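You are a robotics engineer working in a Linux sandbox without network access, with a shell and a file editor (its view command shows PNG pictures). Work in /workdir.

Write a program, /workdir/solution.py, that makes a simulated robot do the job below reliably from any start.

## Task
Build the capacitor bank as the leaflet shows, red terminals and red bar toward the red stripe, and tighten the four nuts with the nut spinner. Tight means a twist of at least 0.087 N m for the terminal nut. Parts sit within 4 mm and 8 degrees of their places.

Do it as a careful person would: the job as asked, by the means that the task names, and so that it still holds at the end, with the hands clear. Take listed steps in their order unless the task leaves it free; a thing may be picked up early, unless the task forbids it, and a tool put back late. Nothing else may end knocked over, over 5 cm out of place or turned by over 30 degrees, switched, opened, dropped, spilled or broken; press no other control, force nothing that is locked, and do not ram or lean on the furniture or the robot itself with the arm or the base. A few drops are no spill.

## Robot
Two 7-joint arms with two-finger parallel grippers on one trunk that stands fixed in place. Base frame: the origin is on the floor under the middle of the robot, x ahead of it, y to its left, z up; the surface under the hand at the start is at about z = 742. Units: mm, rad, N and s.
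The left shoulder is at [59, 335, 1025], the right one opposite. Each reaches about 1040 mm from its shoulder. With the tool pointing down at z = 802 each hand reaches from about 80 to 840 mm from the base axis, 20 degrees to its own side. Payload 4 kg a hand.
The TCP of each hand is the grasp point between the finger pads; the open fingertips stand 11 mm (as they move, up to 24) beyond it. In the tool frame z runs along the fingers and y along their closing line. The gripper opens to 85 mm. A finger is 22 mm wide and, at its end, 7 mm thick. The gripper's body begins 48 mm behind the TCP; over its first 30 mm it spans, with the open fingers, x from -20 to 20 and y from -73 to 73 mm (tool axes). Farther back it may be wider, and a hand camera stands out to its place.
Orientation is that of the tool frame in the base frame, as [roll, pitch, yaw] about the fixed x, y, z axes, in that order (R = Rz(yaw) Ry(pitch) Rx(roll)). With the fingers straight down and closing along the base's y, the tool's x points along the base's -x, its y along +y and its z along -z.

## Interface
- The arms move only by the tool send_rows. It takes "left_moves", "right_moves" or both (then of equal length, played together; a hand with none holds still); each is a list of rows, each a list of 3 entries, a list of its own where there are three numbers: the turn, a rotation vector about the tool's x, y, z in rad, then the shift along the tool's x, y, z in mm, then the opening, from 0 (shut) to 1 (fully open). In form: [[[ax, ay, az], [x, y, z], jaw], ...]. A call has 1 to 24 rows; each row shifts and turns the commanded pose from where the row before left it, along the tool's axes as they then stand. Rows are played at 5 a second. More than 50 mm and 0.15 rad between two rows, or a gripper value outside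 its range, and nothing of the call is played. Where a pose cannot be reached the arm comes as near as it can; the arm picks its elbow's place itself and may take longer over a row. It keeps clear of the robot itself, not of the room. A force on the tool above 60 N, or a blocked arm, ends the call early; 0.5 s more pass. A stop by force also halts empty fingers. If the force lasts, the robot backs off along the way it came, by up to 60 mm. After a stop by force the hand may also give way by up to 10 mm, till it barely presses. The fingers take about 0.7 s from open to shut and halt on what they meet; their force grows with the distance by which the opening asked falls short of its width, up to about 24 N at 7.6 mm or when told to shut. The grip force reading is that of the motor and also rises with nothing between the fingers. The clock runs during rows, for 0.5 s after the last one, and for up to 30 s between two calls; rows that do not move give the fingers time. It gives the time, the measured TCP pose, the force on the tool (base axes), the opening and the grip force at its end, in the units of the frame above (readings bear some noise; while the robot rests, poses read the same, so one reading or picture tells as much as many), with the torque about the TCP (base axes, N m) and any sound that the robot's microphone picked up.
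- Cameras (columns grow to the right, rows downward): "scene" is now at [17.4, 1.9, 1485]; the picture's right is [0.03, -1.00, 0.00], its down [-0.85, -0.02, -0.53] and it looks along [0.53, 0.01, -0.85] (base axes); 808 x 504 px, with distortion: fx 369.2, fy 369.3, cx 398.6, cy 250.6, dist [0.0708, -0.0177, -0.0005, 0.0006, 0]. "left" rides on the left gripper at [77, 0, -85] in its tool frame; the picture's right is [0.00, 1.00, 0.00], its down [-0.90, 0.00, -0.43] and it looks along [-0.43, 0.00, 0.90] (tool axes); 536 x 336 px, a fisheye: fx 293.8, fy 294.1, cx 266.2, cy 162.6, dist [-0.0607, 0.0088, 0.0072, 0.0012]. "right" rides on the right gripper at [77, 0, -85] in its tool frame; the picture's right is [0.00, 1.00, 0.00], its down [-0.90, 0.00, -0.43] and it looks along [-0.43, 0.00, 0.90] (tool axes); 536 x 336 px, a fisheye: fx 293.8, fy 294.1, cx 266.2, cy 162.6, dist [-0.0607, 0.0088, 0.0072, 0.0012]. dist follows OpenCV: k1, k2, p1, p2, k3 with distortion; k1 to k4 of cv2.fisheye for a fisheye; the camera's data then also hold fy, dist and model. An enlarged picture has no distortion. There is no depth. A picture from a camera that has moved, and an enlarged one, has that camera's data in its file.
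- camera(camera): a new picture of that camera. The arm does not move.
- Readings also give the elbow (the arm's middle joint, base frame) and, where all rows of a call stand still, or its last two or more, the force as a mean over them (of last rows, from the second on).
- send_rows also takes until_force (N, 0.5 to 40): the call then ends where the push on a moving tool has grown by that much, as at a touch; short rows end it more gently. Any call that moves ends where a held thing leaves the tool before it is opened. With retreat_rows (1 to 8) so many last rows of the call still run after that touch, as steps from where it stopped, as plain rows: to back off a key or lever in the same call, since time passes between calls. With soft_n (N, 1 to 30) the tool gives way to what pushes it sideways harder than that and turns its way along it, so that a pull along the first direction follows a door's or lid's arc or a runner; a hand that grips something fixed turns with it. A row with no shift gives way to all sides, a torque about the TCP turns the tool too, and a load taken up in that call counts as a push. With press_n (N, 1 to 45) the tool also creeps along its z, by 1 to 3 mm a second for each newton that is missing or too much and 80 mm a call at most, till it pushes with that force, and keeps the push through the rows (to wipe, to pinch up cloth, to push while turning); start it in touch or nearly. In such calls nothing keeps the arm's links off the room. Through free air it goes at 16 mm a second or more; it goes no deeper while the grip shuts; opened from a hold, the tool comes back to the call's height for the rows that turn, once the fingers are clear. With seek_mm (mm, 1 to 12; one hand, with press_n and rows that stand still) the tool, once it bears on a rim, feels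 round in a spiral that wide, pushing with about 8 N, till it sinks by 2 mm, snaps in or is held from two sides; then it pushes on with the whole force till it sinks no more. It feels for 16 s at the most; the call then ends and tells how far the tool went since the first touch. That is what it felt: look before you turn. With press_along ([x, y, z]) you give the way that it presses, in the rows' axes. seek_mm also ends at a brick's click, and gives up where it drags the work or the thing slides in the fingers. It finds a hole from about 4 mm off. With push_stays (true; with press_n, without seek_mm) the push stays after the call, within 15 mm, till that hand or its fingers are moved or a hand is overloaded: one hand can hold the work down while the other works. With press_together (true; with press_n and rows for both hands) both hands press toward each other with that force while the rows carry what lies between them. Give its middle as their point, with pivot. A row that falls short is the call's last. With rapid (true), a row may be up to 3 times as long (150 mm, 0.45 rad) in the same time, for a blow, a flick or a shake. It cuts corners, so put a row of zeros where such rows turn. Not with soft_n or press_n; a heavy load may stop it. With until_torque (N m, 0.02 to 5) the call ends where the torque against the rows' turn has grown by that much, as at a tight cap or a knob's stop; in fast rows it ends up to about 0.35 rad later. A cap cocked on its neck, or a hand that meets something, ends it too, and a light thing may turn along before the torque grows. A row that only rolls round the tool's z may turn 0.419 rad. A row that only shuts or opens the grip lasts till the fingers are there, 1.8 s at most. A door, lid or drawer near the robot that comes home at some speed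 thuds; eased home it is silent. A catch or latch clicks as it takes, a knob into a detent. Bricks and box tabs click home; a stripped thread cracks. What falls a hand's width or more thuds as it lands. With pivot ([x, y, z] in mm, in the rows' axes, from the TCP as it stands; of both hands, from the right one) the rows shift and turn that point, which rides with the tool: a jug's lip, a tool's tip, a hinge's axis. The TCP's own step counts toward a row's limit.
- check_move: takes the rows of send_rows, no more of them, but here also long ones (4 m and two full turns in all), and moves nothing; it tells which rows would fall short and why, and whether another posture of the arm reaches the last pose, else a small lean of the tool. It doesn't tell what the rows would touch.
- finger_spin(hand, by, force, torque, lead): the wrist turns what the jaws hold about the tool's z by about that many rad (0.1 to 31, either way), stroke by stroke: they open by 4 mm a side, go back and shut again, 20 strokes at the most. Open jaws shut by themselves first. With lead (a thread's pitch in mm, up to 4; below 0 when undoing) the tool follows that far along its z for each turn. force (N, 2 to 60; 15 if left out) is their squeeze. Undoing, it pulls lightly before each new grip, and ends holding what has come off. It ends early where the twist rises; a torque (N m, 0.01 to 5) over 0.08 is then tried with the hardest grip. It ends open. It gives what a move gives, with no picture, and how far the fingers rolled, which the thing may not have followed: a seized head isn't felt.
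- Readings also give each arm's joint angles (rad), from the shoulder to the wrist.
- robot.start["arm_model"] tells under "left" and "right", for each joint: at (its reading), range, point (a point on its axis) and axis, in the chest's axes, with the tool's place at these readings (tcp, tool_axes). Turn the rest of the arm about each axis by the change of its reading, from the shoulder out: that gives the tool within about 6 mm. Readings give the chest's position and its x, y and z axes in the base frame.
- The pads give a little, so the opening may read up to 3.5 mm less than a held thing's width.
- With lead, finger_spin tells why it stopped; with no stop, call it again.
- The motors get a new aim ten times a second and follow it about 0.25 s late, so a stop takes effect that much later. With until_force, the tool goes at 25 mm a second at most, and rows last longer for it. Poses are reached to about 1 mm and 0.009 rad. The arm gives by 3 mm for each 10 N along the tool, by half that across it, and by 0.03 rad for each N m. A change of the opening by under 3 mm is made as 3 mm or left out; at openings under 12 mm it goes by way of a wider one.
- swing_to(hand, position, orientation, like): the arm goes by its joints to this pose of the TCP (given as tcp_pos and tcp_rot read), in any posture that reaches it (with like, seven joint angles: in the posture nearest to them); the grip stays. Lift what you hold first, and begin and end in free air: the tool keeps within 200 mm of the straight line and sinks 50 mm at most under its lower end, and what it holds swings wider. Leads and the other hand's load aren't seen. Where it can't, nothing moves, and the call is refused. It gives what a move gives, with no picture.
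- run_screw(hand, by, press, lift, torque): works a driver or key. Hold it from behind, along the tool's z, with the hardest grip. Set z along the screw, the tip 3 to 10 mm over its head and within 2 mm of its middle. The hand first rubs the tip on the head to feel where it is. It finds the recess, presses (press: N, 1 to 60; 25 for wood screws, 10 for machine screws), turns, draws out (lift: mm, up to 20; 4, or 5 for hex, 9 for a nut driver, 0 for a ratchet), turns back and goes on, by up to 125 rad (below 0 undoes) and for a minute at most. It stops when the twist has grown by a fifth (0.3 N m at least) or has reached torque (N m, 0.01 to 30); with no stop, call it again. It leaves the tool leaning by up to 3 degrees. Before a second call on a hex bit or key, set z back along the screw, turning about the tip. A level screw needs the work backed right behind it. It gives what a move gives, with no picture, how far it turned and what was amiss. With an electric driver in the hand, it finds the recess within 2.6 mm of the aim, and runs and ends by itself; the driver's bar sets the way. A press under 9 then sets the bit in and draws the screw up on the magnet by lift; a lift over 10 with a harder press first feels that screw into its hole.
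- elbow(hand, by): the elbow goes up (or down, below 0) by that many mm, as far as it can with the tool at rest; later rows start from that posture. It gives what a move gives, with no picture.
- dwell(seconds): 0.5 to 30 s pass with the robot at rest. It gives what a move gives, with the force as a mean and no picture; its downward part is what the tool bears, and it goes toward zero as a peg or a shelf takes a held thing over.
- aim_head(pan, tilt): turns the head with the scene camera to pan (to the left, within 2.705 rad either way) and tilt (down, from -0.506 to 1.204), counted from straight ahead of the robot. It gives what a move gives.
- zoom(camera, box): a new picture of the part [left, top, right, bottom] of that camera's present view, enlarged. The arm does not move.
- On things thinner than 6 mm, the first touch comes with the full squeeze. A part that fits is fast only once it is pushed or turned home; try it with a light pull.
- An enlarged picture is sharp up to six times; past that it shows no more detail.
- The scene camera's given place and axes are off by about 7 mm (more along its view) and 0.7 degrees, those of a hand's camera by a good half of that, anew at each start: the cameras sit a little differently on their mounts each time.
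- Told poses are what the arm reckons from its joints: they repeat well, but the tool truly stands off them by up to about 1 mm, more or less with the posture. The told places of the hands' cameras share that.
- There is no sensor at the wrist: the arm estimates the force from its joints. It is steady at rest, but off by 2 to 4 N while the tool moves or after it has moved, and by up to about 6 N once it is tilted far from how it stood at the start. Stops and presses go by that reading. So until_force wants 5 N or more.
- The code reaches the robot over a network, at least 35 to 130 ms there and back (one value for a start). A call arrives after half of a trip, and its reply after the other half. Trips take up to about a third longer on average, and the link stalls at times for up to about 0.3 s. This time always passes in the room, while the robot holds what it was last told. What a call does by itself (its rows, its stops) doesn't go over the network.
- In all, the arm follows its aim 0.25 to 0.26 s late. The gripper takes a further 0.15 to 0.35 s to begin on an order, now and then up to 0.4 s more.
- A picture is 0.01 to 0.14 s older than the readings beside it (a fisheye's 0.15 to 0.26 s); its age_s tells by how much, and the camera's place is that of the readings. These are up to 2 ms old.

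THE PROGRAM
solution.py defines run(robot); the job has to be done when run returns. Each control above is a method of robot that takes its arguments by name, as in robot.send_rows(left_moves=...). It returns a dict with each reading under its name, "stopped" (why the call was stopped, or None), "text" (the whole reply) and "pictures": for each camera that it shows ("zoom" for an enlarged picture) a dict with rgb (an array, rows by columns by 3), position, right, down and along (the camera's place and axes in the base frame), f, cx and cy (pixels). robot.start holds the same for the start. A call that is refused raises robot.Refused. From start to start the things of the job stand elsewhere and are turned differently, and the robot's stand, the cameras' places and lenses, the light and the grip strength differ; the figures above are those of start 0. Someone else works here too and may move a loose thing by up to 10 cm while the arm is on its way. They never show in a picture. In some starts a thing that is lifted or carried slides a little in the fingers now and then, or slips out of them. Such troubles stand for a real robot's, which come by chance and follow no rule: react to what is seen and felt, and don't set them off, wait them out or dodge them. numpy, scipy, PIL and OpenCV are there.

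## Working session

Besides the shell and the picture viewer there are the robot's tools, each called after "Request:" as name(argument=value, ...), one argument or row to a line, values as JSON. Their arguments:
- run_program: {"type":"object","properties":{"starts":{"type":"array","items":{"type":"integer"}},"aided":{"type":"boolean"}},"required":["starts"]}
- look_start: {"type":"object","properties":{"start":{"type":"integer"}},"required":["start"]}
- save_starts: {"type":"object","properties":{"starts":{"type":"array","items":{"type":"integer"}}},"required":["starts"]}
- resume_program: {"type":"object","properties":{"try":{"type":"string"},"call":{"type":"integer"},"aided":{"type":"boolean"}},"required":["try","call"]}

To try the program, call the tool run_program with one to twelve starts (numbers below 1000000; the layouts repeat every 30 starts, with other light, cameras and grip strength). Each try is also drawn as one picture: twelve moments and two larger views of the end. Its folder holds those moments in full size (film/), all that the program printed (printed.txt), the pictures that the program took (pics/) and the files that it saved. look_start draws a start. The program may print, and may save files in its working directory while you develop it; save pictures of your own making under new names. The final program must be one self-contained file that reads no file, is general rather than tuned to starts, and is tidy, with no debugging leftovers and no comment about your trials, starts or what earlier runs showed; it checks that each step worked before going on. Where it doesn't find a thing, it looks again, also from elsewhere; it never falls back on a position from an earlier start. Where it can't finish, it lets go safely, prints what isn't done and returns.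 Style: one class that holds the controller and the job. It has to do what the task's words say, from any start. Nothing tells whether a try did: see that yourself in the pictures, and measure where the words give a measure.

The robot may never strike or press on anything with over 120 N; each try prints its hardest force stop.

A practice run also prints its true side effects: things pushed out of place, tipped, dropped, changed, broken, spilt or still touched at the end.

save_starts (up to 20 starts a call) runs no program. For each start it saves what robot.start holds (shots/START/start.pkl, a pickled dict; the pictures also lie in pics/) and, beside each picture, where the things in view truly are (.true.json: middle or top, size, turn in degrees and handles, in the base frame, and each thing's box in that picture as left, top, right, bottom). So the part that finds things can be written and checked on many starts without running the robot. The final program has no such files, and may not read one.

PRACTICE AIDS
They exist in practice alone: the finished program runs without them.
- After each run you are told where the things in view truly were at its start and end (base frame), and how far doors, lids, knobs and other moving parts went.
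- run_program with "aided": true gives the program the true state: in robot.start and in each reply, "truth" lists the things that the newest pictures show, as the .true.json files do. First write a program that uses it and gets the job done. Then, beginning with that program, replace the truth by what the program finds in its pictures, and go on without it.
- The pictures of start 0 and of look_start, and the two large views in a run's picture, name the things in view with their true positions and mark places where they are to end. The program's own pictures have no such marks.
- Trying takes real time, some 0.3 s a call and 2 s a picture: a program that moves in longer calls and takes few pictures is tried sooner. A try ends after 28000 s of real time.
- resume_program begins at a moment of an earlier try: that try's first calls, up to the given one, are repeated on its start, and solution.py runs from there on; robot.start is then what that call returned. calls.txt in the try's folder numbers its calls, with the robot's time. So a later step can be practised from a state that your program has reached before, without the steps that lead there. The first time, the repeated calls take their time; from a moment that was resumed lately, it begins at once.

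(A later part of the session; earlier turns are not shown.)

```bash
cd /workdir; grep -h "LANDED natural" runs/019*/printed.txt | sed -E "s/'size': \[[^]]*\], //; s/LANDED natural_//" | sort | cut -c1-140; grep -B3 -h "left the tool'\|left the tool;.*\]$" runs/019*/printed.txt | cut -c1-120; grep -h "Trouble\|skip" runs/019*/printed.txt | cut -c1-100 | sort | uniq -c
```

```text
barrier barrier [ 465. -141.] {'centre': [466.0, -141.0, 753.0], 'yaw': -104.0, 'foot_top_z': [742.0, 764.0]}
barrier barrier [ 540. -158.] {'centre': [558.0, -139.0, 751.0], 'yaw': -47.0, 'foot_top_z': [727.0, 774.0]}
barrier barrier [293.  32.] {'centre': [292.0, 33.0, 753.0], 'yaw': 124.0, 'foot_top_z': [742.0, 764.0]}
barrier barrier [485. 314.] {'centre': [485.0, 314.0, 753.0], 'yaw': -87.0, 'foot_top_z': [742.0, 764.0]}
bluebar blue bar [ 334. -138.] {'centre': [572.0, -192.0, 749.0], 'yaw': 105.0, 'foot_top_z': [742.0, 756.0]}
bluebar blue bar [ 344. -118.] {'centre': [346.0, -119.0, 755.0], 'yaw': -3.0, 'foot_top_z': [742.0, 769.0]}
bluebar blue bar [323. -79.] {'centre': [330.0, -76.0, 755.0], 'yaw': 128.0, 'foot_top_z': [742.0, 769.0]}
bluebar blue bar [338. -18.] {'centre': [336.0, -18.0, 755.0], 'yaw': -168.0, 'foot_top_z': [742.0, 769.0]}
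bluebar blue bar [368. 234.] {'centre': [368.0, 234.0, 755.0], 'yaw': -157.0, 'foot_top_z': [742.0, 769.0]}
bluebar blue bar [586. -49.] {'centre': [586.0, -49.0, 755.0], 'yaw': 121.0, 'foot_top_z': [742.0, 769.0]}
bluebar blue bar [613.  74.] {'centre': [615.0, 73.0, 755.0], 'yaw': 119.0, 'foot_top_z': [742.0, 769.0]}
capacitor1 capacitor 1 [ 340. -101.] {'centre': [338.0, -101.0, 790.0], 'yaw': -147.0, 'foot_top_z': [742.0, 838.0]}
capacitor1 capacitor 1 [ 464. -147.] {'centre': [464.0, -147.0, 790.0], 'yaw': -149.0, 'foot_top_z': [742.0, 838.0]}
capacitor1 capacitor 1 [293. 248.] {'centre': [368.0, 263.0, 766.0], 'yaw': 102.0, 'foot_top_z': [731.0, 802.0]}
capacitor1 capacitor 1 [429. -86.] {'centre': [429.0, -86.0, 790.0], 'yaw': 19.0, 'foot_top_z': [742.0, 838.0]}
capacitor1 capacitor 1 [430. -34.] {'centre': [430.0, -35.0, 790.0], 'yaw': 98.0, 'foot_top_z': [742.0, 838.0]}
capacitor1 capacitor 1 [552. 110.] {'centre': [551.0, 109.0, 790.0], 'yaw': -114.0, 'foot_top_z': [742.0, 838.0]}
capacitor2 capacitor 2 [366. 201.] {'centre': [367.0, 200.0, 790.0], 'yaw': -6.0, 'foot_top_z': [742.0, 838.0]}
capacitor2 capacitor 2 [417. 187.] {'centre': [418.0, 187.0, 790.0], 'yaw': 77.0, 'foot_top_z': [742.0, 838.0]}
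capacitor2 capacitor 2 [431. 218.] {'centre': [341.0, 179.0, 766.0], 'yaw': 147.0, 'foot_top_z': [738.0, 795.0]}
capacitor2 capacitor 2 [453.  27.] {'centre': [453.0, 26.0, 790.0], 'yaw': 89.0, 'foot_top_z': [742.0, 838.0]}
capacitor2 capacitor 2 [508. 130.] {'centre': [507.0, 128.0, 790.0], 'yaw': 24.0, 'foot_top_z': [742.0, 838.0]}
capacitor2 capacitor 2 [543. 209.] {'centre': [544.0, 210.0, 790.0], 'yaw': 54.0, 'foot_top_z': [742.0, 838.0]}
capacitor2 capacitor 2 [561. 132.] {'centre': [561.0, 133.0, 790.0], 'yaw': -16.0, 'foot_top_z': [742.0, 838.0]}
capacitor2 capacitor 2 [625. 276.] {'centre': [624.0, 276.0, 790.0], 'yaw': 128.0, 'foot_top_z': [742.0, 838.0]}
nut nut [451.  45.] {'centre': [465.0, 32.0, 752.0], 'yaw': 169.0, 'foot_top_z': [750.0, 754.0]}
nut nut [452.  45.] {'centre': [452.0, 45.0, 760.0], 'yaw': -74.0, 'foot_top_z': [758.0, 762.0]}
nut nut [463.   5.] {'centre': [465.0, 32.0, 752.0], 'yaw': 169.0, 'foot_top_z': [750.0, 754.0]}
nut nut [524. 180.] {'centre': [575.0, 186.0, 744.0], 'yaw': -116.0, 'foot_top_z': [742.0, 746.0]}
nut nut [540. 169.] {'centre': [524.0, 166.0, 752.0], 'yaw': -83.0, 'foot_top_z': [750.0, 754.0]}
nut nut [547. 126.] {'centre': [535.0, 143.0, 752.0], 'yaw': 152.0, 'foot_top_z': [750.0, 754.0]}
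nut nut [549.  58.] {'centre': [540.0, 53.0, 752.0], 'yaw': -29.0, 'foot_top_z': [750.0, 754.0]}
nut nut [549. -26.] {'centre': [580.0, -32.0, 744.0], 'yaw': 176.0, 'foot_top_z': [742.0, 746.0]}
nut nut [550.  17.] {'centre': [540.0, 53.0, 752.0], 'yaw': -29.0, 'foot_top_z': [750.0, 754.0]}
nut nut [550. 147.] {'centre': [556.0, 136.0, 752.0], 'yaw': 111.0, 'foot_top_z': [750.0, 754.0]}
nut nut [552.  66.] {'centre': [547.0, 57.0, 755.0], 'yaw': -94.0, 'foot_top_z': [750.0, 761.0]}
nut nut [555.  24.] {'centre': [570.0, 15.0, 752.0], 'yaw': -166.0, 'foot_top_z': [750.0, 754.0]}
nut nut [556.  86.] {'centre': [545.0, 113.0, 755.0], 'yaw': -72.0, 'foot_top_z': [747.0, 762.0]}
nut nut [561. -17.] {'centre': [535.0, -3.0, 744.0], 'yaw': 49.0, 'foot_top_z': [742.0, 746.0]}
nut nut [577. 115.] {'centre': [561.0, 123.0, 752.0], 'yaw': 140.0, 'foot_top_z': [750.0, 754.0]}
nut nut [579.  48.] {'centre': [603.0, 103.0, 744.0], 'yaw': -120.0, 'foot_top_z': [742.0, 746.0]}
nut nut [580.  39.] {'centre': [507.0, 13.0, 744.0], 'yaw': 68.0, 'foot_top_z': [742.0, 746.0]}
nut nut [580.  91.] {'centre': [603.0, 103.0, 744.0], 'yaw': -120.0, 'foot_top_z': [742.0, 746.0]}
nut nut [580. 134.] {'centre': [603.0, 103.0, 744.0], 'yaw': -120.0, 'foot_top_z': [742.0, 746.0]}
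nut nut [592.  40.] {'centre': [538.0, -47.0, 744.0], 'yaw': -95.0, 'foot_top_z': [742.0, 746.0]}
nut nut [595.  -2.] {'centre': [538.0, -47.0, 744.0], 'yaw': -95.0, 'foot_top_z': [742.0, 746.0]}
nut nut [597.   1.] {'centre': [607.0, 12.0, 755.0], 'yaw': 32.0, 'foot_top_z': [747.0, 762.0]}
nut nut [599.  -1.] {'centre': [633.0, 48.0, 747.0], 'yaw': -57.0, 'foot_top_z': [739.0, 754.0]}
nut nut [616. -36.] {'centre': [625.0, -37.0, 752.0], 'yaw': -100.0, 'foot_top_z': [750.0, 754.0]}
redbar red bar [ 406. -161.] {'centre': [399.0, -172.0, 749.0], 'yaw': -70.0, 'foot_top_z': [742.0, 756.0]}
redbar red bar [ 435. -163.] {'centre': [435.0, -162.0, 755.0], 'yaw': 76.0, 'foot_top_z': [742.0, 769.0]}
redbar red bar [ 447. -208.] {'centre': [446.0, -209.0, 755.0], 'yaw': -122.0, 'foot_top_z': [742.0, 769.0]}
redbar red bar [366. 222.] {'centre': [324.0, 227.0, 755.0], 'yaw': -76.0, 'foot_top_z': [742.0, 769.0]}
redbar red bar [434. 180.] {'centre': [475.0, 231.0, 755.0], 'yaw': 142.0, 'foot_top_z': [742.0, 769.0]}
redbar red bar [586. -69.] {'centre': [587.0, -70.0, 755.0], 'yaw': 146.0, 'foot_top_z': [742.0, 769.0]}
   [211] fit red bar q=0.86 (276.9 156.1 741.6 | 0.0 0.0 64.8) d=(-0.8 0.2 0.0 | 0.0 0.0 0.2)
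[213 t329 r492] lower left (281.6 153.8 781.4 | 180.0 0.0 64.8) -> 0.15 F [-0.1, 2.0, 2.1] w 15.8
[217 t333 r498] grip left 0 -> 2.50 F [-0.7, 2.0, 2.0] w 2.5
   [218] send_rows {} => ['stopped in row 2 (left hand): the held thing left the tool; the commanded pose is now the mea
--
   [175] fit barrier q=1.00 (465.9 -140.6 742.0 | 0.0 0.0 -104.2) d=(-0.0 -0.4 0.0 | 0.0 0.0 0.0)
[177 t266 r411] lower left (465.9 -140.6 774.8 | -180.0 0.0 -104.2) -> -1.02 F [1.6, -1.7, 1.2] w 19.5
[180 t269 r416] grip left 0 -> 2.90 F [1.5, -0.1, 0.8] w 2.9
   [181] send_rows {} => ['stopped in row 3 (left hand): the held thing left the tool; the commanded pose is now the mea
--
   [319] fit capacitor q=0.96 (312.6 232.1 742.0 | 0.0 0.0 -39.3) d=(0.3 0.0 0.0 | 0.0 0.0 0.5)
[321 t472 r764] lower left (312.6 232.1 816.9 | 180.0 0.0 -39.3) -> -1.09 F [1.1, 0.0, 1.4] w 70.4
[324 t476 r770] grip left 0 -> 49.90 F [2.3, 0.8, 0.3] w 49.9
   [325] send_rows {} => ['stopped in row 4 (left hand): the held thing left the tool; the commanded pose is now the mea
--
   [266] fit capacitor q=0.96 (340.9 -89.2 740.9 | 0.0 0.0 -96.3) d=(-0.3 -0.2 0.0 | 0.0 0.0 1.7)
[269 t418 r695] lower left (340.9 -89.2 815.7 | -180.0 0.0 -96.3) -> -1.40 F [-1.4, -0.5, 0.0] w 70.5
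[271 t421 r700] grip left 0 -> 50.00 F [-1.4, -0.1, -0.2] w 50.0
   [272] send_rows {} => ['stopped in row 4 (left hand): the held thing left the tool; the commanded pose is now the mea
      3 Trouble the left hand did not arrive (out of reach)
      1 Trouble the left hand did not arrive (stopped in row 2 (left hand): the held thing left the tool; th
      1 Trouble the left hand did not arrive (stopped in row 3 (left hand): the held thing left the tool; th
      2 Trouble the left hand did not arrive (stopped in row 4 (left hand): the held thing left the tool; th
      3 skip barrier
      1 skip blue bar
      1 skip red bar
```

```bash
cd /workdir; ls; ls dev runs; sed -n 1,420p src/main.py
```

```text
__pycache__
dev
mk.sh
mont.py
pics
pr.sh
runs
shots
solution.py
src
start0
dev:
ba.py
base.py
col.py
d2.py
d3.py
d4.py
d5.py
d6.py
d7.py
d8.py
dims.py
e1.py
e2.py
e3.py
h1.py
hook.py
ik.py
lay.py
m1.py
m2.py
m3.py
m4.py
main_v1.py
main_v2.py
main_v3.py
mock.py
s1.py
s2.py
s3.py
t.py
tickets
vis.py
x1.py
x2.py
x3.py
x4.py
x5.py
x6.py
x7.py
x8.py

runs:
001_start0
003_start1
004_start1
005_start1
006_start1
007_start30
008_start33
008_start35
008_start41
008_start42
009_start43
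010_start43
011_start43
012_start43
013_start43
014_start43
015_start43
016_start43
017_start43
018_start2
018_start4
018_start60
018_start61
018_start63
018_start65
018_start71
018_start72
019_start30
019_start31
019_start33
019_start37
019_start38
019_start39
019_start40
019_start43
"""Builds the capacitor bank from its leaflet and tightens the four nuts with the nut spinner."""
import cv2
import numpy as np
from numpy.linalg import inv, norm
from scipy.spatial.transform import Rotation

HANDS = ("left", "right")
SIDE = {"left": 1, "right": -1}
SHOULDER = {"left": np.array([59.0, 335.0, 1025.0]), "right": np.array([59.0, -335.0, 1025.0])}
UPPER_ARM, FOREARM, WRIST_TO_TCP = 420.8, 314.4, 309.0
TABLE = 742.0
CRUISE = TABLE + 210
FULL_OPENING = 85.0
MAT = np.array([0.52, 1.0, 1.06], np.float32)
LEAFLET_LEAN = 0.51

# The parts, in mm. A part's frame lies in the middle of its underside; the plate's stripe is toward its -y.
RINGS = (-31.0, 31.0)
ROWS = (-11.0, 11.0)
PEGS = (-63.0, -21.0, 21.0, 63.0)
BARS = ("red bar", "blue bar")
PLATE_TOP, CAN_TOP, COLLAR_TOP, STUD_TOP = 5.0, 80.0, 85.3, 96.0
PEG_TOP, NUT_HEIGHT, BAR_THICKNESS = 16.0, 4.8, 2.7
CAPACITORS = ("capacitor 1", "capacitor 2")
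STUDS = {"1": (RINGS[0], ROWS[0]), "2": (RINGS[1], ROWS[1]), "3": (RINGS[1], ROWS[0]), "4": (RINGS[0], ROWS[1])}
LOOSE = ("leaflet", "plate", "holder", "spinner", "barrier") + BARS + CAPACITORS

# A stroke's turn, the wrist's roll at its start, and the twist to tighten to (about twice the 0.087 N m asked).
STROKE, WOUND_ROLL = np.radians(300), 2.6
TIGHT = 0.17

# The spinner's frame lies on its axis in the yellow collar, with x toward the socket.
SPINNER_TIP = 134.3


def other_hand(hand):
    return HANDS[hand == "left"]


def frame(position=(0, 0, 0), turn=(0, 0, 0)):
    """The 4 x 4 frame with that origin and rotation vector."""
    result = np.eye(4)
    result[:3, :3] = Rotation.from_rotvec(turn).as_matrix()
    result[:3, 3] = position
    return result


def flat(x, y, z, yaw=0.0):
    return frame((x, y, z), (0, 0, yaw))


def downward(x, y, z, yaw):
    """A tool frame with the fingers straight down and its x axis toward yaw."""
    return flat(x, y, z, yaw) @ frame(turn=(np.pi, 0, 0))


def lifted(pose, by):
    return frame((0, 0, by)) @ pose


def turn_of(pose):
    return Rotation.from_matrix(pose[:3, :3]).as_rotvec()


def yaw_of(pose):
    return np.arctan2(pose[1, 0], pose[0, 0])


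def wrap(angle):
    return (angle + np.pi) % (2 * np.pi) - np.pi


def place(pose, points):
    return np.asarray(points, float) @ pose[:3, :3].T + pose[:3, 3]


def project(view, points):
    seen = place(inv(view["camera"]), points)
    return seen[..., :2] / np.maximum(seen[..., 2:], 1.0) * view["f"] + view["centre"]


def ramp(value, low, high):
    return np.clip((value - low) / (high - low), 0, 1)


def colour_maps(rgb):
    """How well each pixel fits each colour; rgb is scaled so that the mat reads as MAT."""
    red, green, blue = cv2.split(cv2.GaussianBlur(rgb, (0, 0), 0.9))
    total = red + green + blue + 0.25
    warm, yellow, light = (red - (green + blue) / 2) / total, (green - blue) / total, total / 2.83
    neutral = ramp(abs(warm - 0.02), 0.13, 0.08) * ramp(abs(yellow - 0.02), 0.10, 0.06)
    maps = {
        "blue": ramp(yellow, -0.07, -0.13),
        "red": ramp(warm - 1.5 * yellow, 0.15, 0.28),
        "reddish": ramp(warm - 1.5 * yellow, 0.02, 0.08) * ramp(warm, 0.03, 0.09),
        "tan": ramp(warm, 0.05, 0.11) * ramp(yellow, 0.03, 0.07) * ramp(yellow, 0.27, 0.21),
        "yellow": ramp(yellow, 0.14, 0.20),
        "grey": neutral * ramp(yellow, 0.06, 0.03),
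        "light": neutral * ramp(light, 0.9, 1.25),
        "dark": neutral * ramp(light, 1.15, 0.85),
    }
    maps["mat"] = ramp(warm, -0.06, -0.12) * (1 - maps["blue"])
    maps["not mat"] = 1 - maps["mat"]
    maps["not light"] = 1 - maps["light"]
    maps["any"] = np.full_like(light, 0.5)
    return maps


def contour(x, y, half_x, half_y, corner, z, spacing=2.0):
    """Points round a level rectangle with rounded corners (or a circle), and their outward normals."""
    points, normals = [], []
    for quarter in range(4):
        axes = flat(0, 0, 0, quarter * np.pi / 2)[:3, :3]
        out, across = (half_x, half_y) if quarter % 2 == 0 else (half_y, half_x)
        for part in shares(2 * (across - corner) / spacing):
            points.append(axes @ (out, (2 * part - 1) * (across - corner), 0))
            normals.append(axes[:, 0])
        for angle in shares(corner * np.pi / 2 / spacing) * np.pi / 2:
            normals.append(axes @ (np.cos(angle), np.sin(angle), 0))
            points.append(axes @ (out - corner, across - corner, 0) + corner * normals[-1])
    return np.array(points) + (x, y, z), np.array(normals)


def circle(x, y, radius, z, spacing=2.0):
    return contour(x, y, radius, radius, radius, z, spacing)


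def shares(count):
    """The middles of about count equal shares of the span from 0 to 1."""
    return (np.arange(round(count)) + 0.5) / max(1, round(count))


def grid(xs, ys, zs):
    return np.array([(x, y, z) for x in xs for y in ys for z in zs], float)


def on_leaflet(xs, heights):
    points = grid(xs, [0], heights)
    points[:, 1] = LEAFLET_LEAN * points[:, 2]
    return points


SWEEP = grid([330, 500, 650], [220, 40, -140, -320], [TABLE])
MOUNT = frame((77, 0, -85), (0, -0.4447, 0)) @ flat(0, 0, 0, np.pi / 2)

# The working hand's frame in the spinner's frame, and the height and place where the spinner changes hands.
DRIVING_GRASP = frame((-60, 0, 0), (0, np.pi / 2, 0)) @ flat(0, 0, 0, np.pi / 2)
HANDLE_WIDTH = 30.0
HANDOVER = (420.0, 0.0, 1030.0)


def bar_patches(colour):
    return [(colour, grid([-17, -12, -6, 0, 6, 12, 17], [-2, 3], [3]), 1.5),
            ("tan", grid([-38, -24, 24, 38], [-3, 3], [3]), 1),
            ("not mat", grid([-6, 0, 6], [-5.2], [15, 24]), 0.7),
            ("mat", contour(0, 0, 45, 11, 2, 1, 9)[0], 0.7)]


# What each kind of thing looks like: (colour, points in its own frame, weight).
PATCHES = {
    "plate": [("grey", np.vstack([grid([-69, 69], [-25, -8, 8, 25], [5]), grid([-55, -25, 0, 25, 55], [36], [5])]), 1),
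              ("reddish", grid(np.arange(-45, 46, 10), [-36.5], [5]), 1),
              ("mat", contour(0, 0, 80, 47, 2, 2, 18)[0], 1)],
    "capacitor": [("reddish", circle(0, 0, 22.3, 80, 9)[0], 1),
                  ("dark", np.vstack([grid([-14, 14], [-3, 3, 9], [80]), grid([-9, 9], [2], [80])]), 1),
                  ("red", circle(0, -11, 7.8, 80, 4)[0], 0.7),
                  ("not mat", grid([0], [0], [35, 45, 55]), 0.5),
                  ("mat", circle(0, 0, 33, 45, 12)[0], 0.7)],
    "barrier": [("light", np.vstack([grid([-42, -19, 0, 19, 42], [-19, -9, 9, 19], [3]), grid([-31, 31], [-20, 20], [3])]), 1.5),
                ("not light", grid([-33, -29, 29, 33], [-11, 11], [2]), 1),
                ("mat", contour(0, 0, 50, 27, 2, 1, 12)[0], 1)],
    "red bar": bar_patches("red"),
    "blue bar": bar_patches("blue"),
    "holder": [("tan", grid([-76, -52, -42, -32, -10, 0, 10, 32, 42, 52, 76], [-13, 13], [8]), 2),
               ("mat", contour(0, 0, 85, 24, 2, 4, 16)[0], 1)],
    "nut": [("grey", circle(0, 0, 4.2, 5, 2)[0], 2), ("mat", circle(0, 0, 10, 2, 5)[0], 1)],
    "spinner": [("yellow", grid([-90, -84], [-8, 8], [4]), 1),
                ("dark", grid([-65, -52, -39, -26], [-9, 0, 9], [4]), 1),
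                ("yellow", grid([-5, 3], [-7, 0, 7], [4]), 1),
                ("not mat", grid(np.arange(25, 130, 10), [0], [-1]), 1),
                ("mat", grid(np.arange(25, 100, 12), [-8, 8], [-1]), 1)],
    "leaflet": [("light", np.vstack([on_leaflet(np.arange(-195, 196, 30), [8]), on_leaflet([-204, 204], [30, 60, 90])]), 2),
                ("not light", on_leaflet([-45, -15, 15, 90, 135, 180], [55]), 1),
                ("mat", grid(np.arange(-195, 196, 30), [-8], [0]), 1),
                ("not light", on_leaflet([-218, 218], [10, 25, 40]), 0.4)],
}

BAR_SOLIDS = [(0, 0, 41, 7, 0, 2.7, 2), (0, -5.2, 8.5, 1.2, 0, 26.5, 0)]

# The room that each kind of thing takes up: (x, y, half length, half width, bottom, top, corner radius).
SOLIDS = {
    "plate": [(0, 0, 75, 42, 0, PLATE_TOP, 0)] + [(x, 0, 29.5, 29.5, 0, 27, 29.5) for x in RINGS],
    "capacitor": [(0, 0, 24.5, 24.5, 0, 80, 24.5)] + [(0, y, 5.9, 5.9, 80, COLLAR_TOP, 5.9) for y in ROWS]
                 + [(0, y, 3, 3, COLLAR_TOP, STUD_TOP, 3) for y in ROWS],
    "barrier": [(0, 0, 46, 23, 0, 2.5, 3), (0, 0, 45, 1.25, 0, 10, 0), (0, 0, 15, 1.25, 0, 22, 0)],
    "red bar": BAR_SOLIDS,
    "blue bar": BAR_SOLIDS,
    "holder": [(0, 0, 80, 18, 0, 8, 0)] + [(x, 0, 4, 4, 8, PEG_TOP, 4) for x in PEGS],
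    "nut": [(0, 0, 5.4, 5.4, 0, NUT_HEIGHT, 5.4)],
    "stud": [(0, 0, 3, 3, -10, 0, 3)],
    "spinner": [(-42.5, 0, 52.5, 17, -15, 15, 10), (6, 0, 3, 10.5, -10.5, 10.5, 0), (125, 0, 8, 4, -4, 4, 0), (60, 0, 50, 1.3, -1.3, 1.3, 0)],
    "leaflet": [(0, 97 + LEAFLET_LEAN * z / 2, 210, 97 - LEAFLET_LEAN * z / 2, z, z + 22, 0) for z in range(0, 264, 22)],
}

# How each kind is taken: the point between the fingertips, its width there, the opening to come with,
# and the yaws that the tool may have, all in the thing's own frame.
GRIPS = {
    "capacitor": ((0, 0, 54), 50, 70, np.radians([0, 180, 25, -25, 155, -155])),
    "barrier": ((0, 0, 9), 2.5, 20, np.radians([0, 180])),
    "red bar": ((0, -5.2, 16), 2.5, 16, np.radians([0, 180])),
    "blue bar": ((0, -5.2, 16), 2.5, 16, np.radians([0, 180])),
    "nut": ((0, 0, 0.3), 10, 20, np.radians(np.arange(30, 360, 60))),
    "spinner": ((0, 0, -10), 27, 50, np.radians([0])),
}


# For each kind of part: how high over its seat it first meets the bank, and the opening to let it go with.
SEATING = {"capacitor": (25, 62), "barrier": (16, 14), "red bar": (10.7, 10), "blue bar": (10.7, 10), "nut": (0, 14)}


def kind_of(name):
    return name.rstrip(" 1234")


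def top_of(kind):
    return max(solid[5] for solid in SOLIDS[kind])


def radius_of(kind):
    return max(np.hypot(abs(x) + half_x - corner, abs(y) + half_y - corner) + corner
               for x, y, half_x, half_y, _, _, corner in SOLIDS[kind])


def middle_of(kind, pose):
    """The point to look at when a thing is measured."""
    return place(pose, {"capacitor": (0, 0, CAN_TOP), "spinner": (20, 0, 0)}.get(kind, (0, 0, 0)))


def lying(kind):
    """A thing's frame when it lies on the table, in the level frame on the table under it."""
    return frame((0, 0, 13.3), (0, 0.038, 0)) if kind == "spinner" else np.eye(4)


def solid_points(solids):
    """Points spread through the boxes round these solids."""
    return np.vstack([grid(np.linspace(x - half_x, x + half_x, 3 + int(half_x / 12)),
                           np.linspace(y - half_y, y + half_y, 2 + int(half_y / 6)), np.linspace(bottom, top, 4))
                      for x, y, half_x, half_y, bottom, top, _ in solids])


def grasp_on(kind, yaw):
    """The tool's frame in the frame of the thing that it holds."""
    (x, y, z), width, _, _ = GRIPS[kind]
    return downward(x, y, z + fingertip(width), yaw)


def fingertip(opening):
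    """How far the fingertips stand beyond the TCP."""
    return np.sqrt(57 ** 2 - (opening / 2 - 6.3) ** 2) - 33


def gripper_solids(opening):
    inner, tip = opening / 2, fingertip(opening)
    solids = [(0, 0, 20, 73, -78, -48, 0), (0, 0, 45, 45, -200, -78, 45), (55, 0, 15, 45, -150, -120, 0),
              (84, 0, 18, 22, -120, -78, 0), (0, 0, 20, min(73, inner + 50), -50, tip - 52, 0)]
    for side in (-1, 1):
        solids += [(0, side * (inner + 3.5), 11, 3.5, tip - 37.5, tip, 0),
                   (0, side * (inner + 9.5), 8, 3, tip - 37.5, tip - 6, 0),
                   (0, side * (inner + 15), 14, 15, tip - 52, tip - 37.5, 0)]
    return solids


def clearance(points, pose, solids):
    """How far each point is from the solids of a thing in that pose; below zero inside them."""
    local = place(inv(pose), points)
    nearest = np.full(local.shape[:-1], np.inf)
    for x, y, half_x, half_y, bottom, top, corner in solids:
        beyond = abs(local[..., :2] - (x, y)) - (half_x - corner, half_y - corner)
        aside = norm(np.maximum(beyond, 0), axis=-1) + np.minimum(beyond.max(axis=-1), 0) - corner
        over = np.maximum(bottom - local[..., 2], local[..., 2] - top)
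        distance = np.hypot(np.maximum(aside, 0), np.maximum(over, 0)) + np.minimum(np.maximum(aside, over), 0)
        nearest = np.minimum(nearest, distance)
    return nearest


def level_edge(outline, inside, outside="any", keep=slice(None)):
    """An edge to look for: its points, their tangents and outward normals, and the colours on its two sides."""
    points, normals = outline[0][keep], outline[1][keep]
    return points, np.cross((0, 0, 1), normals), normals, inside, outside


def facing(outline, eye):
    return np.sum((eye - outline[0]) * outline[1], axis=1) > 0


def far_edge(outline, eye, inside, outside="any"):
    return level_edge(outline, inside, outside, ~facing(outline, eye))


def slab_edge(outline, thickness, eye, inside, keep=slice(None)):
    """The border of a flat piece: the foot of the sides that face the eye, and the top of the others."""
    points = outline[0] + np.outer(~facing(outline, eye), (0, 0, thickness))
    return level_edge((points, outline[1]), inside, keep=keep)


def hole(outline):
    return outline[0], -outline[1]


def flanks(centres, axis, radius, eye, inside, outside="any"):
    """The two side lines of a round rod as the eye sees them."""
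    toward = np.cross(axis, np.cross(eye - centres, axis))
    distance = norm(toward, axis=1, keepdims=True)
    toward, cosine = toward / distance, np.minimum(np.reshape(radius, (-1, 1)) / distance, 1)
    normals = [cosine * toward + side * np.sqrt(1 - cosine ** 2) * np.cross(axis, toward) for side in (-1, 1)]
    points = np.vstack([centres + np.reshape(radius, (-1, 1)) * normal for normal in normals])
    return points, np.tile(axis, (len(points), 1)).astype(float), np.vstack(normals), inside, outside


def hexagon(z):
    turns = [flat(0, 0, z, side * np.pi / 3) for side in range(6)]
    points = np.vstack([place(turn, grid([5], np.linspace(-2, 2, 5), [0])) for turn in turns])
    return points, np.repeat([turn[:3, 0] for turn in turns], 5, axis=0)


def edges(kind, eye):
    """The edges by which a thing is measured, as seen from eye; all in the thing's own frame."""
    if kind == "plate":
        found = [far_edge(contour(0, 0, 74.3, 41.3, 1, 4.9, 4), eye, "not mat", "mat"),
                 level_edge(contour(0, -36.5, 50, 3.4, 0, PLATE_TOP, 4), "reddish", "grey")]
        for x in RINGS:
            found += [far_edge(circle(x, 0, 30, 28.2, 4), eye, "dark"), far_edge(hole(circle(x, 0, 25.6, 27.3, 4)), eye, "dark")]
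        return found
    if kind == "capacitor":
        found = [far_edge(circle(0, 0, 24.8, 78, 3), eye, "reddish"),
                 level_edge(hole(circle(0, 0, 19.6, 79.8, 3)), "reddish", "dark"),
                 level_edge(circle(0, ROWS[0], 9.1, 80.3, 1.5), "red")]
        return found + [far_edge(circle(0, y, 5.9, COLLAR_TOP - 0.5, 1.5), eye, "grey") for y in ROWS]
    if kind == "barrier":
        return [slab_edge(contour(0, 0, 46, 23, 3, 0, 3), 2.5, eye, "light")] + [
            slab_edge(hole(contour(x, y, 7.5, 6.3, 6.3, 0)), 2.5, eye, "light") for x in RINGS for y in ROWS]
    if kind in BARS:
        outline = contour(0, 0, 41, 7, 2, 0, 1.5)
        return [slab_edge(outline, 2.7, eye, "tan", abs(outline[0][:, 0]) > 22),
                level_edge(contour(0, -5.2, 8.5, 1.25, 0, 26.6, 1.2), "tan")] + [
            slab_edge(hole(contour(x, 0, 4.5, 3.5, 3.5, 0, 1.5)), 2.7, eye, "tan") for x in RINGS]
    if kind == "holder":
        return [slab_edge(contour(0, 0, 80, 18, 1, 0, 4), 7.5, eye, "tan")]
    if kind == "nut":
        return [level_edge(hexagon(NUT_HEIGHT), "grey")]
    if kind == "stud":
        return [level_edge(circle(0, 0, 2.2, 0, 0.6), "any"), far_edge(circle(0, 0, 2.9, -0.8, 0.6), eye, "grey"),
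                flanks(grid([0], [0], np.arange(-4.5, -1, 0.6)), (0, 0, 1), 2.9, eye, "grey")]
    return spinner_edges(eye)


def spinner_edges(eye):
    found = [flanks(grid(stations, [0], [0]), (1, 0, 0), radius, eye, colour) for stations, radius, colour in (
        (np.arange(-9, 4, 2.0), np.linspace(12.3, 13.5, 7), "yellow"), (np.arange(16, 105, 4.0), 3.3, "any"),
        (np.arange(114, 134, 1.5), 7.25, "any"))]
    bands = [(-79, 15.3, 1, 0.8, "yellow", "dark"), (-14.5, 12, -1, 0.7, "yellow", "dark"),
             (105.7, 3.3, 1, 0.3, "any", "any"), (112.3, 7.25, 1, -0.8 if eye[0] < -100 else 0.3, "any", "any"),
             (SPINNER_TIP - 0.3, 7.1, 1, 0.2, "any", "any")]
    for x, radius, way, least_facing, inside, outside in bands:
        points, normals = (place(frame(turn=(0, np.pi / 2, 0)), part) for part in circle(0, 0, radius, 0, radius / 8))
        keep = normals[:, 1:] @ eye[1:] / norm(eye[1:]) > least_facing
        found.append((points[keep] + (x, 0, 0), np.cross((1, 0, 0), normals[keep]), np.tile((way, 0.0, 0.0), (keep.sum(), 1)), inside, outside))
    return found


class Builder:
    """Controls both arms and does the job."""

    def __init__(self, robot):
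        self.robot = robot
        self.readings = robot.start
        self.opening = {hand: FULL_OPENING for hand in HANDS}
        self.lens = robot.start["pictures"]
        self.correction = {}
        self.gain = {}
        self.level = {hand: TABLE for hand in HANDS}
        self.things = {}
        self.mounted = []
        self.held = {}
        self.overview = None
        self.bank = np.eye(4)
        self.tight = []
        self.homes = {}

    # Arms

    def call(self, name, **arguments):
        self.readings = getattr(self.robot, name)(**arguments)
        return self.readings

    def tool(self, hand):
        turn = Rotation.from_euler("xyz", self.readings[hand + "_tcp_rot"]).as_rotvec()
        return frame(self.readings[hand + "_tcp_pos"], turn)

    def play(self, hand, poses, **options):
        """Sends the hand through these poses and tells why it was stopped, if it was."""
        poses, rows = self.line(hand, poses[0], 45, 0.14) + poses[1:], []
        for before, after in zip([self.tool(hand)] + poses, poses):
            step = inv(before) @ after
            rows.append([turn_of(step).tolist(), step[:3, 3].tolist(), self.opening[hand] / FULL_OPENING])
        for first in range(0, len(rows), 24):
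            stopped = self.call("send_rows", **{hand + "_moves": rows[first:first + 24]}, **options)["stopped"]
            if stopped:
                return stopped
        return None

    def line(self, hand, goal, step=40.0, turn=0.13):
        """Poses along the straight way to goal."""
        start = self.tool(hand)
        shift, spin = goal[:3, 3] - start[:3, 3], turn_of(inv(start) @ goal)
        count = int(max(1, np.ceil(norm(shift) / step), np.ceil(norm(spin) / turn)))
        return [frame(shift * part) @ start @ frame(turn=spin * part) for part in np.arange(1, count + 1) / count]

    def follow(self, hand, poses):
        """Plays poses through free air; the hand has to arrive."""
```

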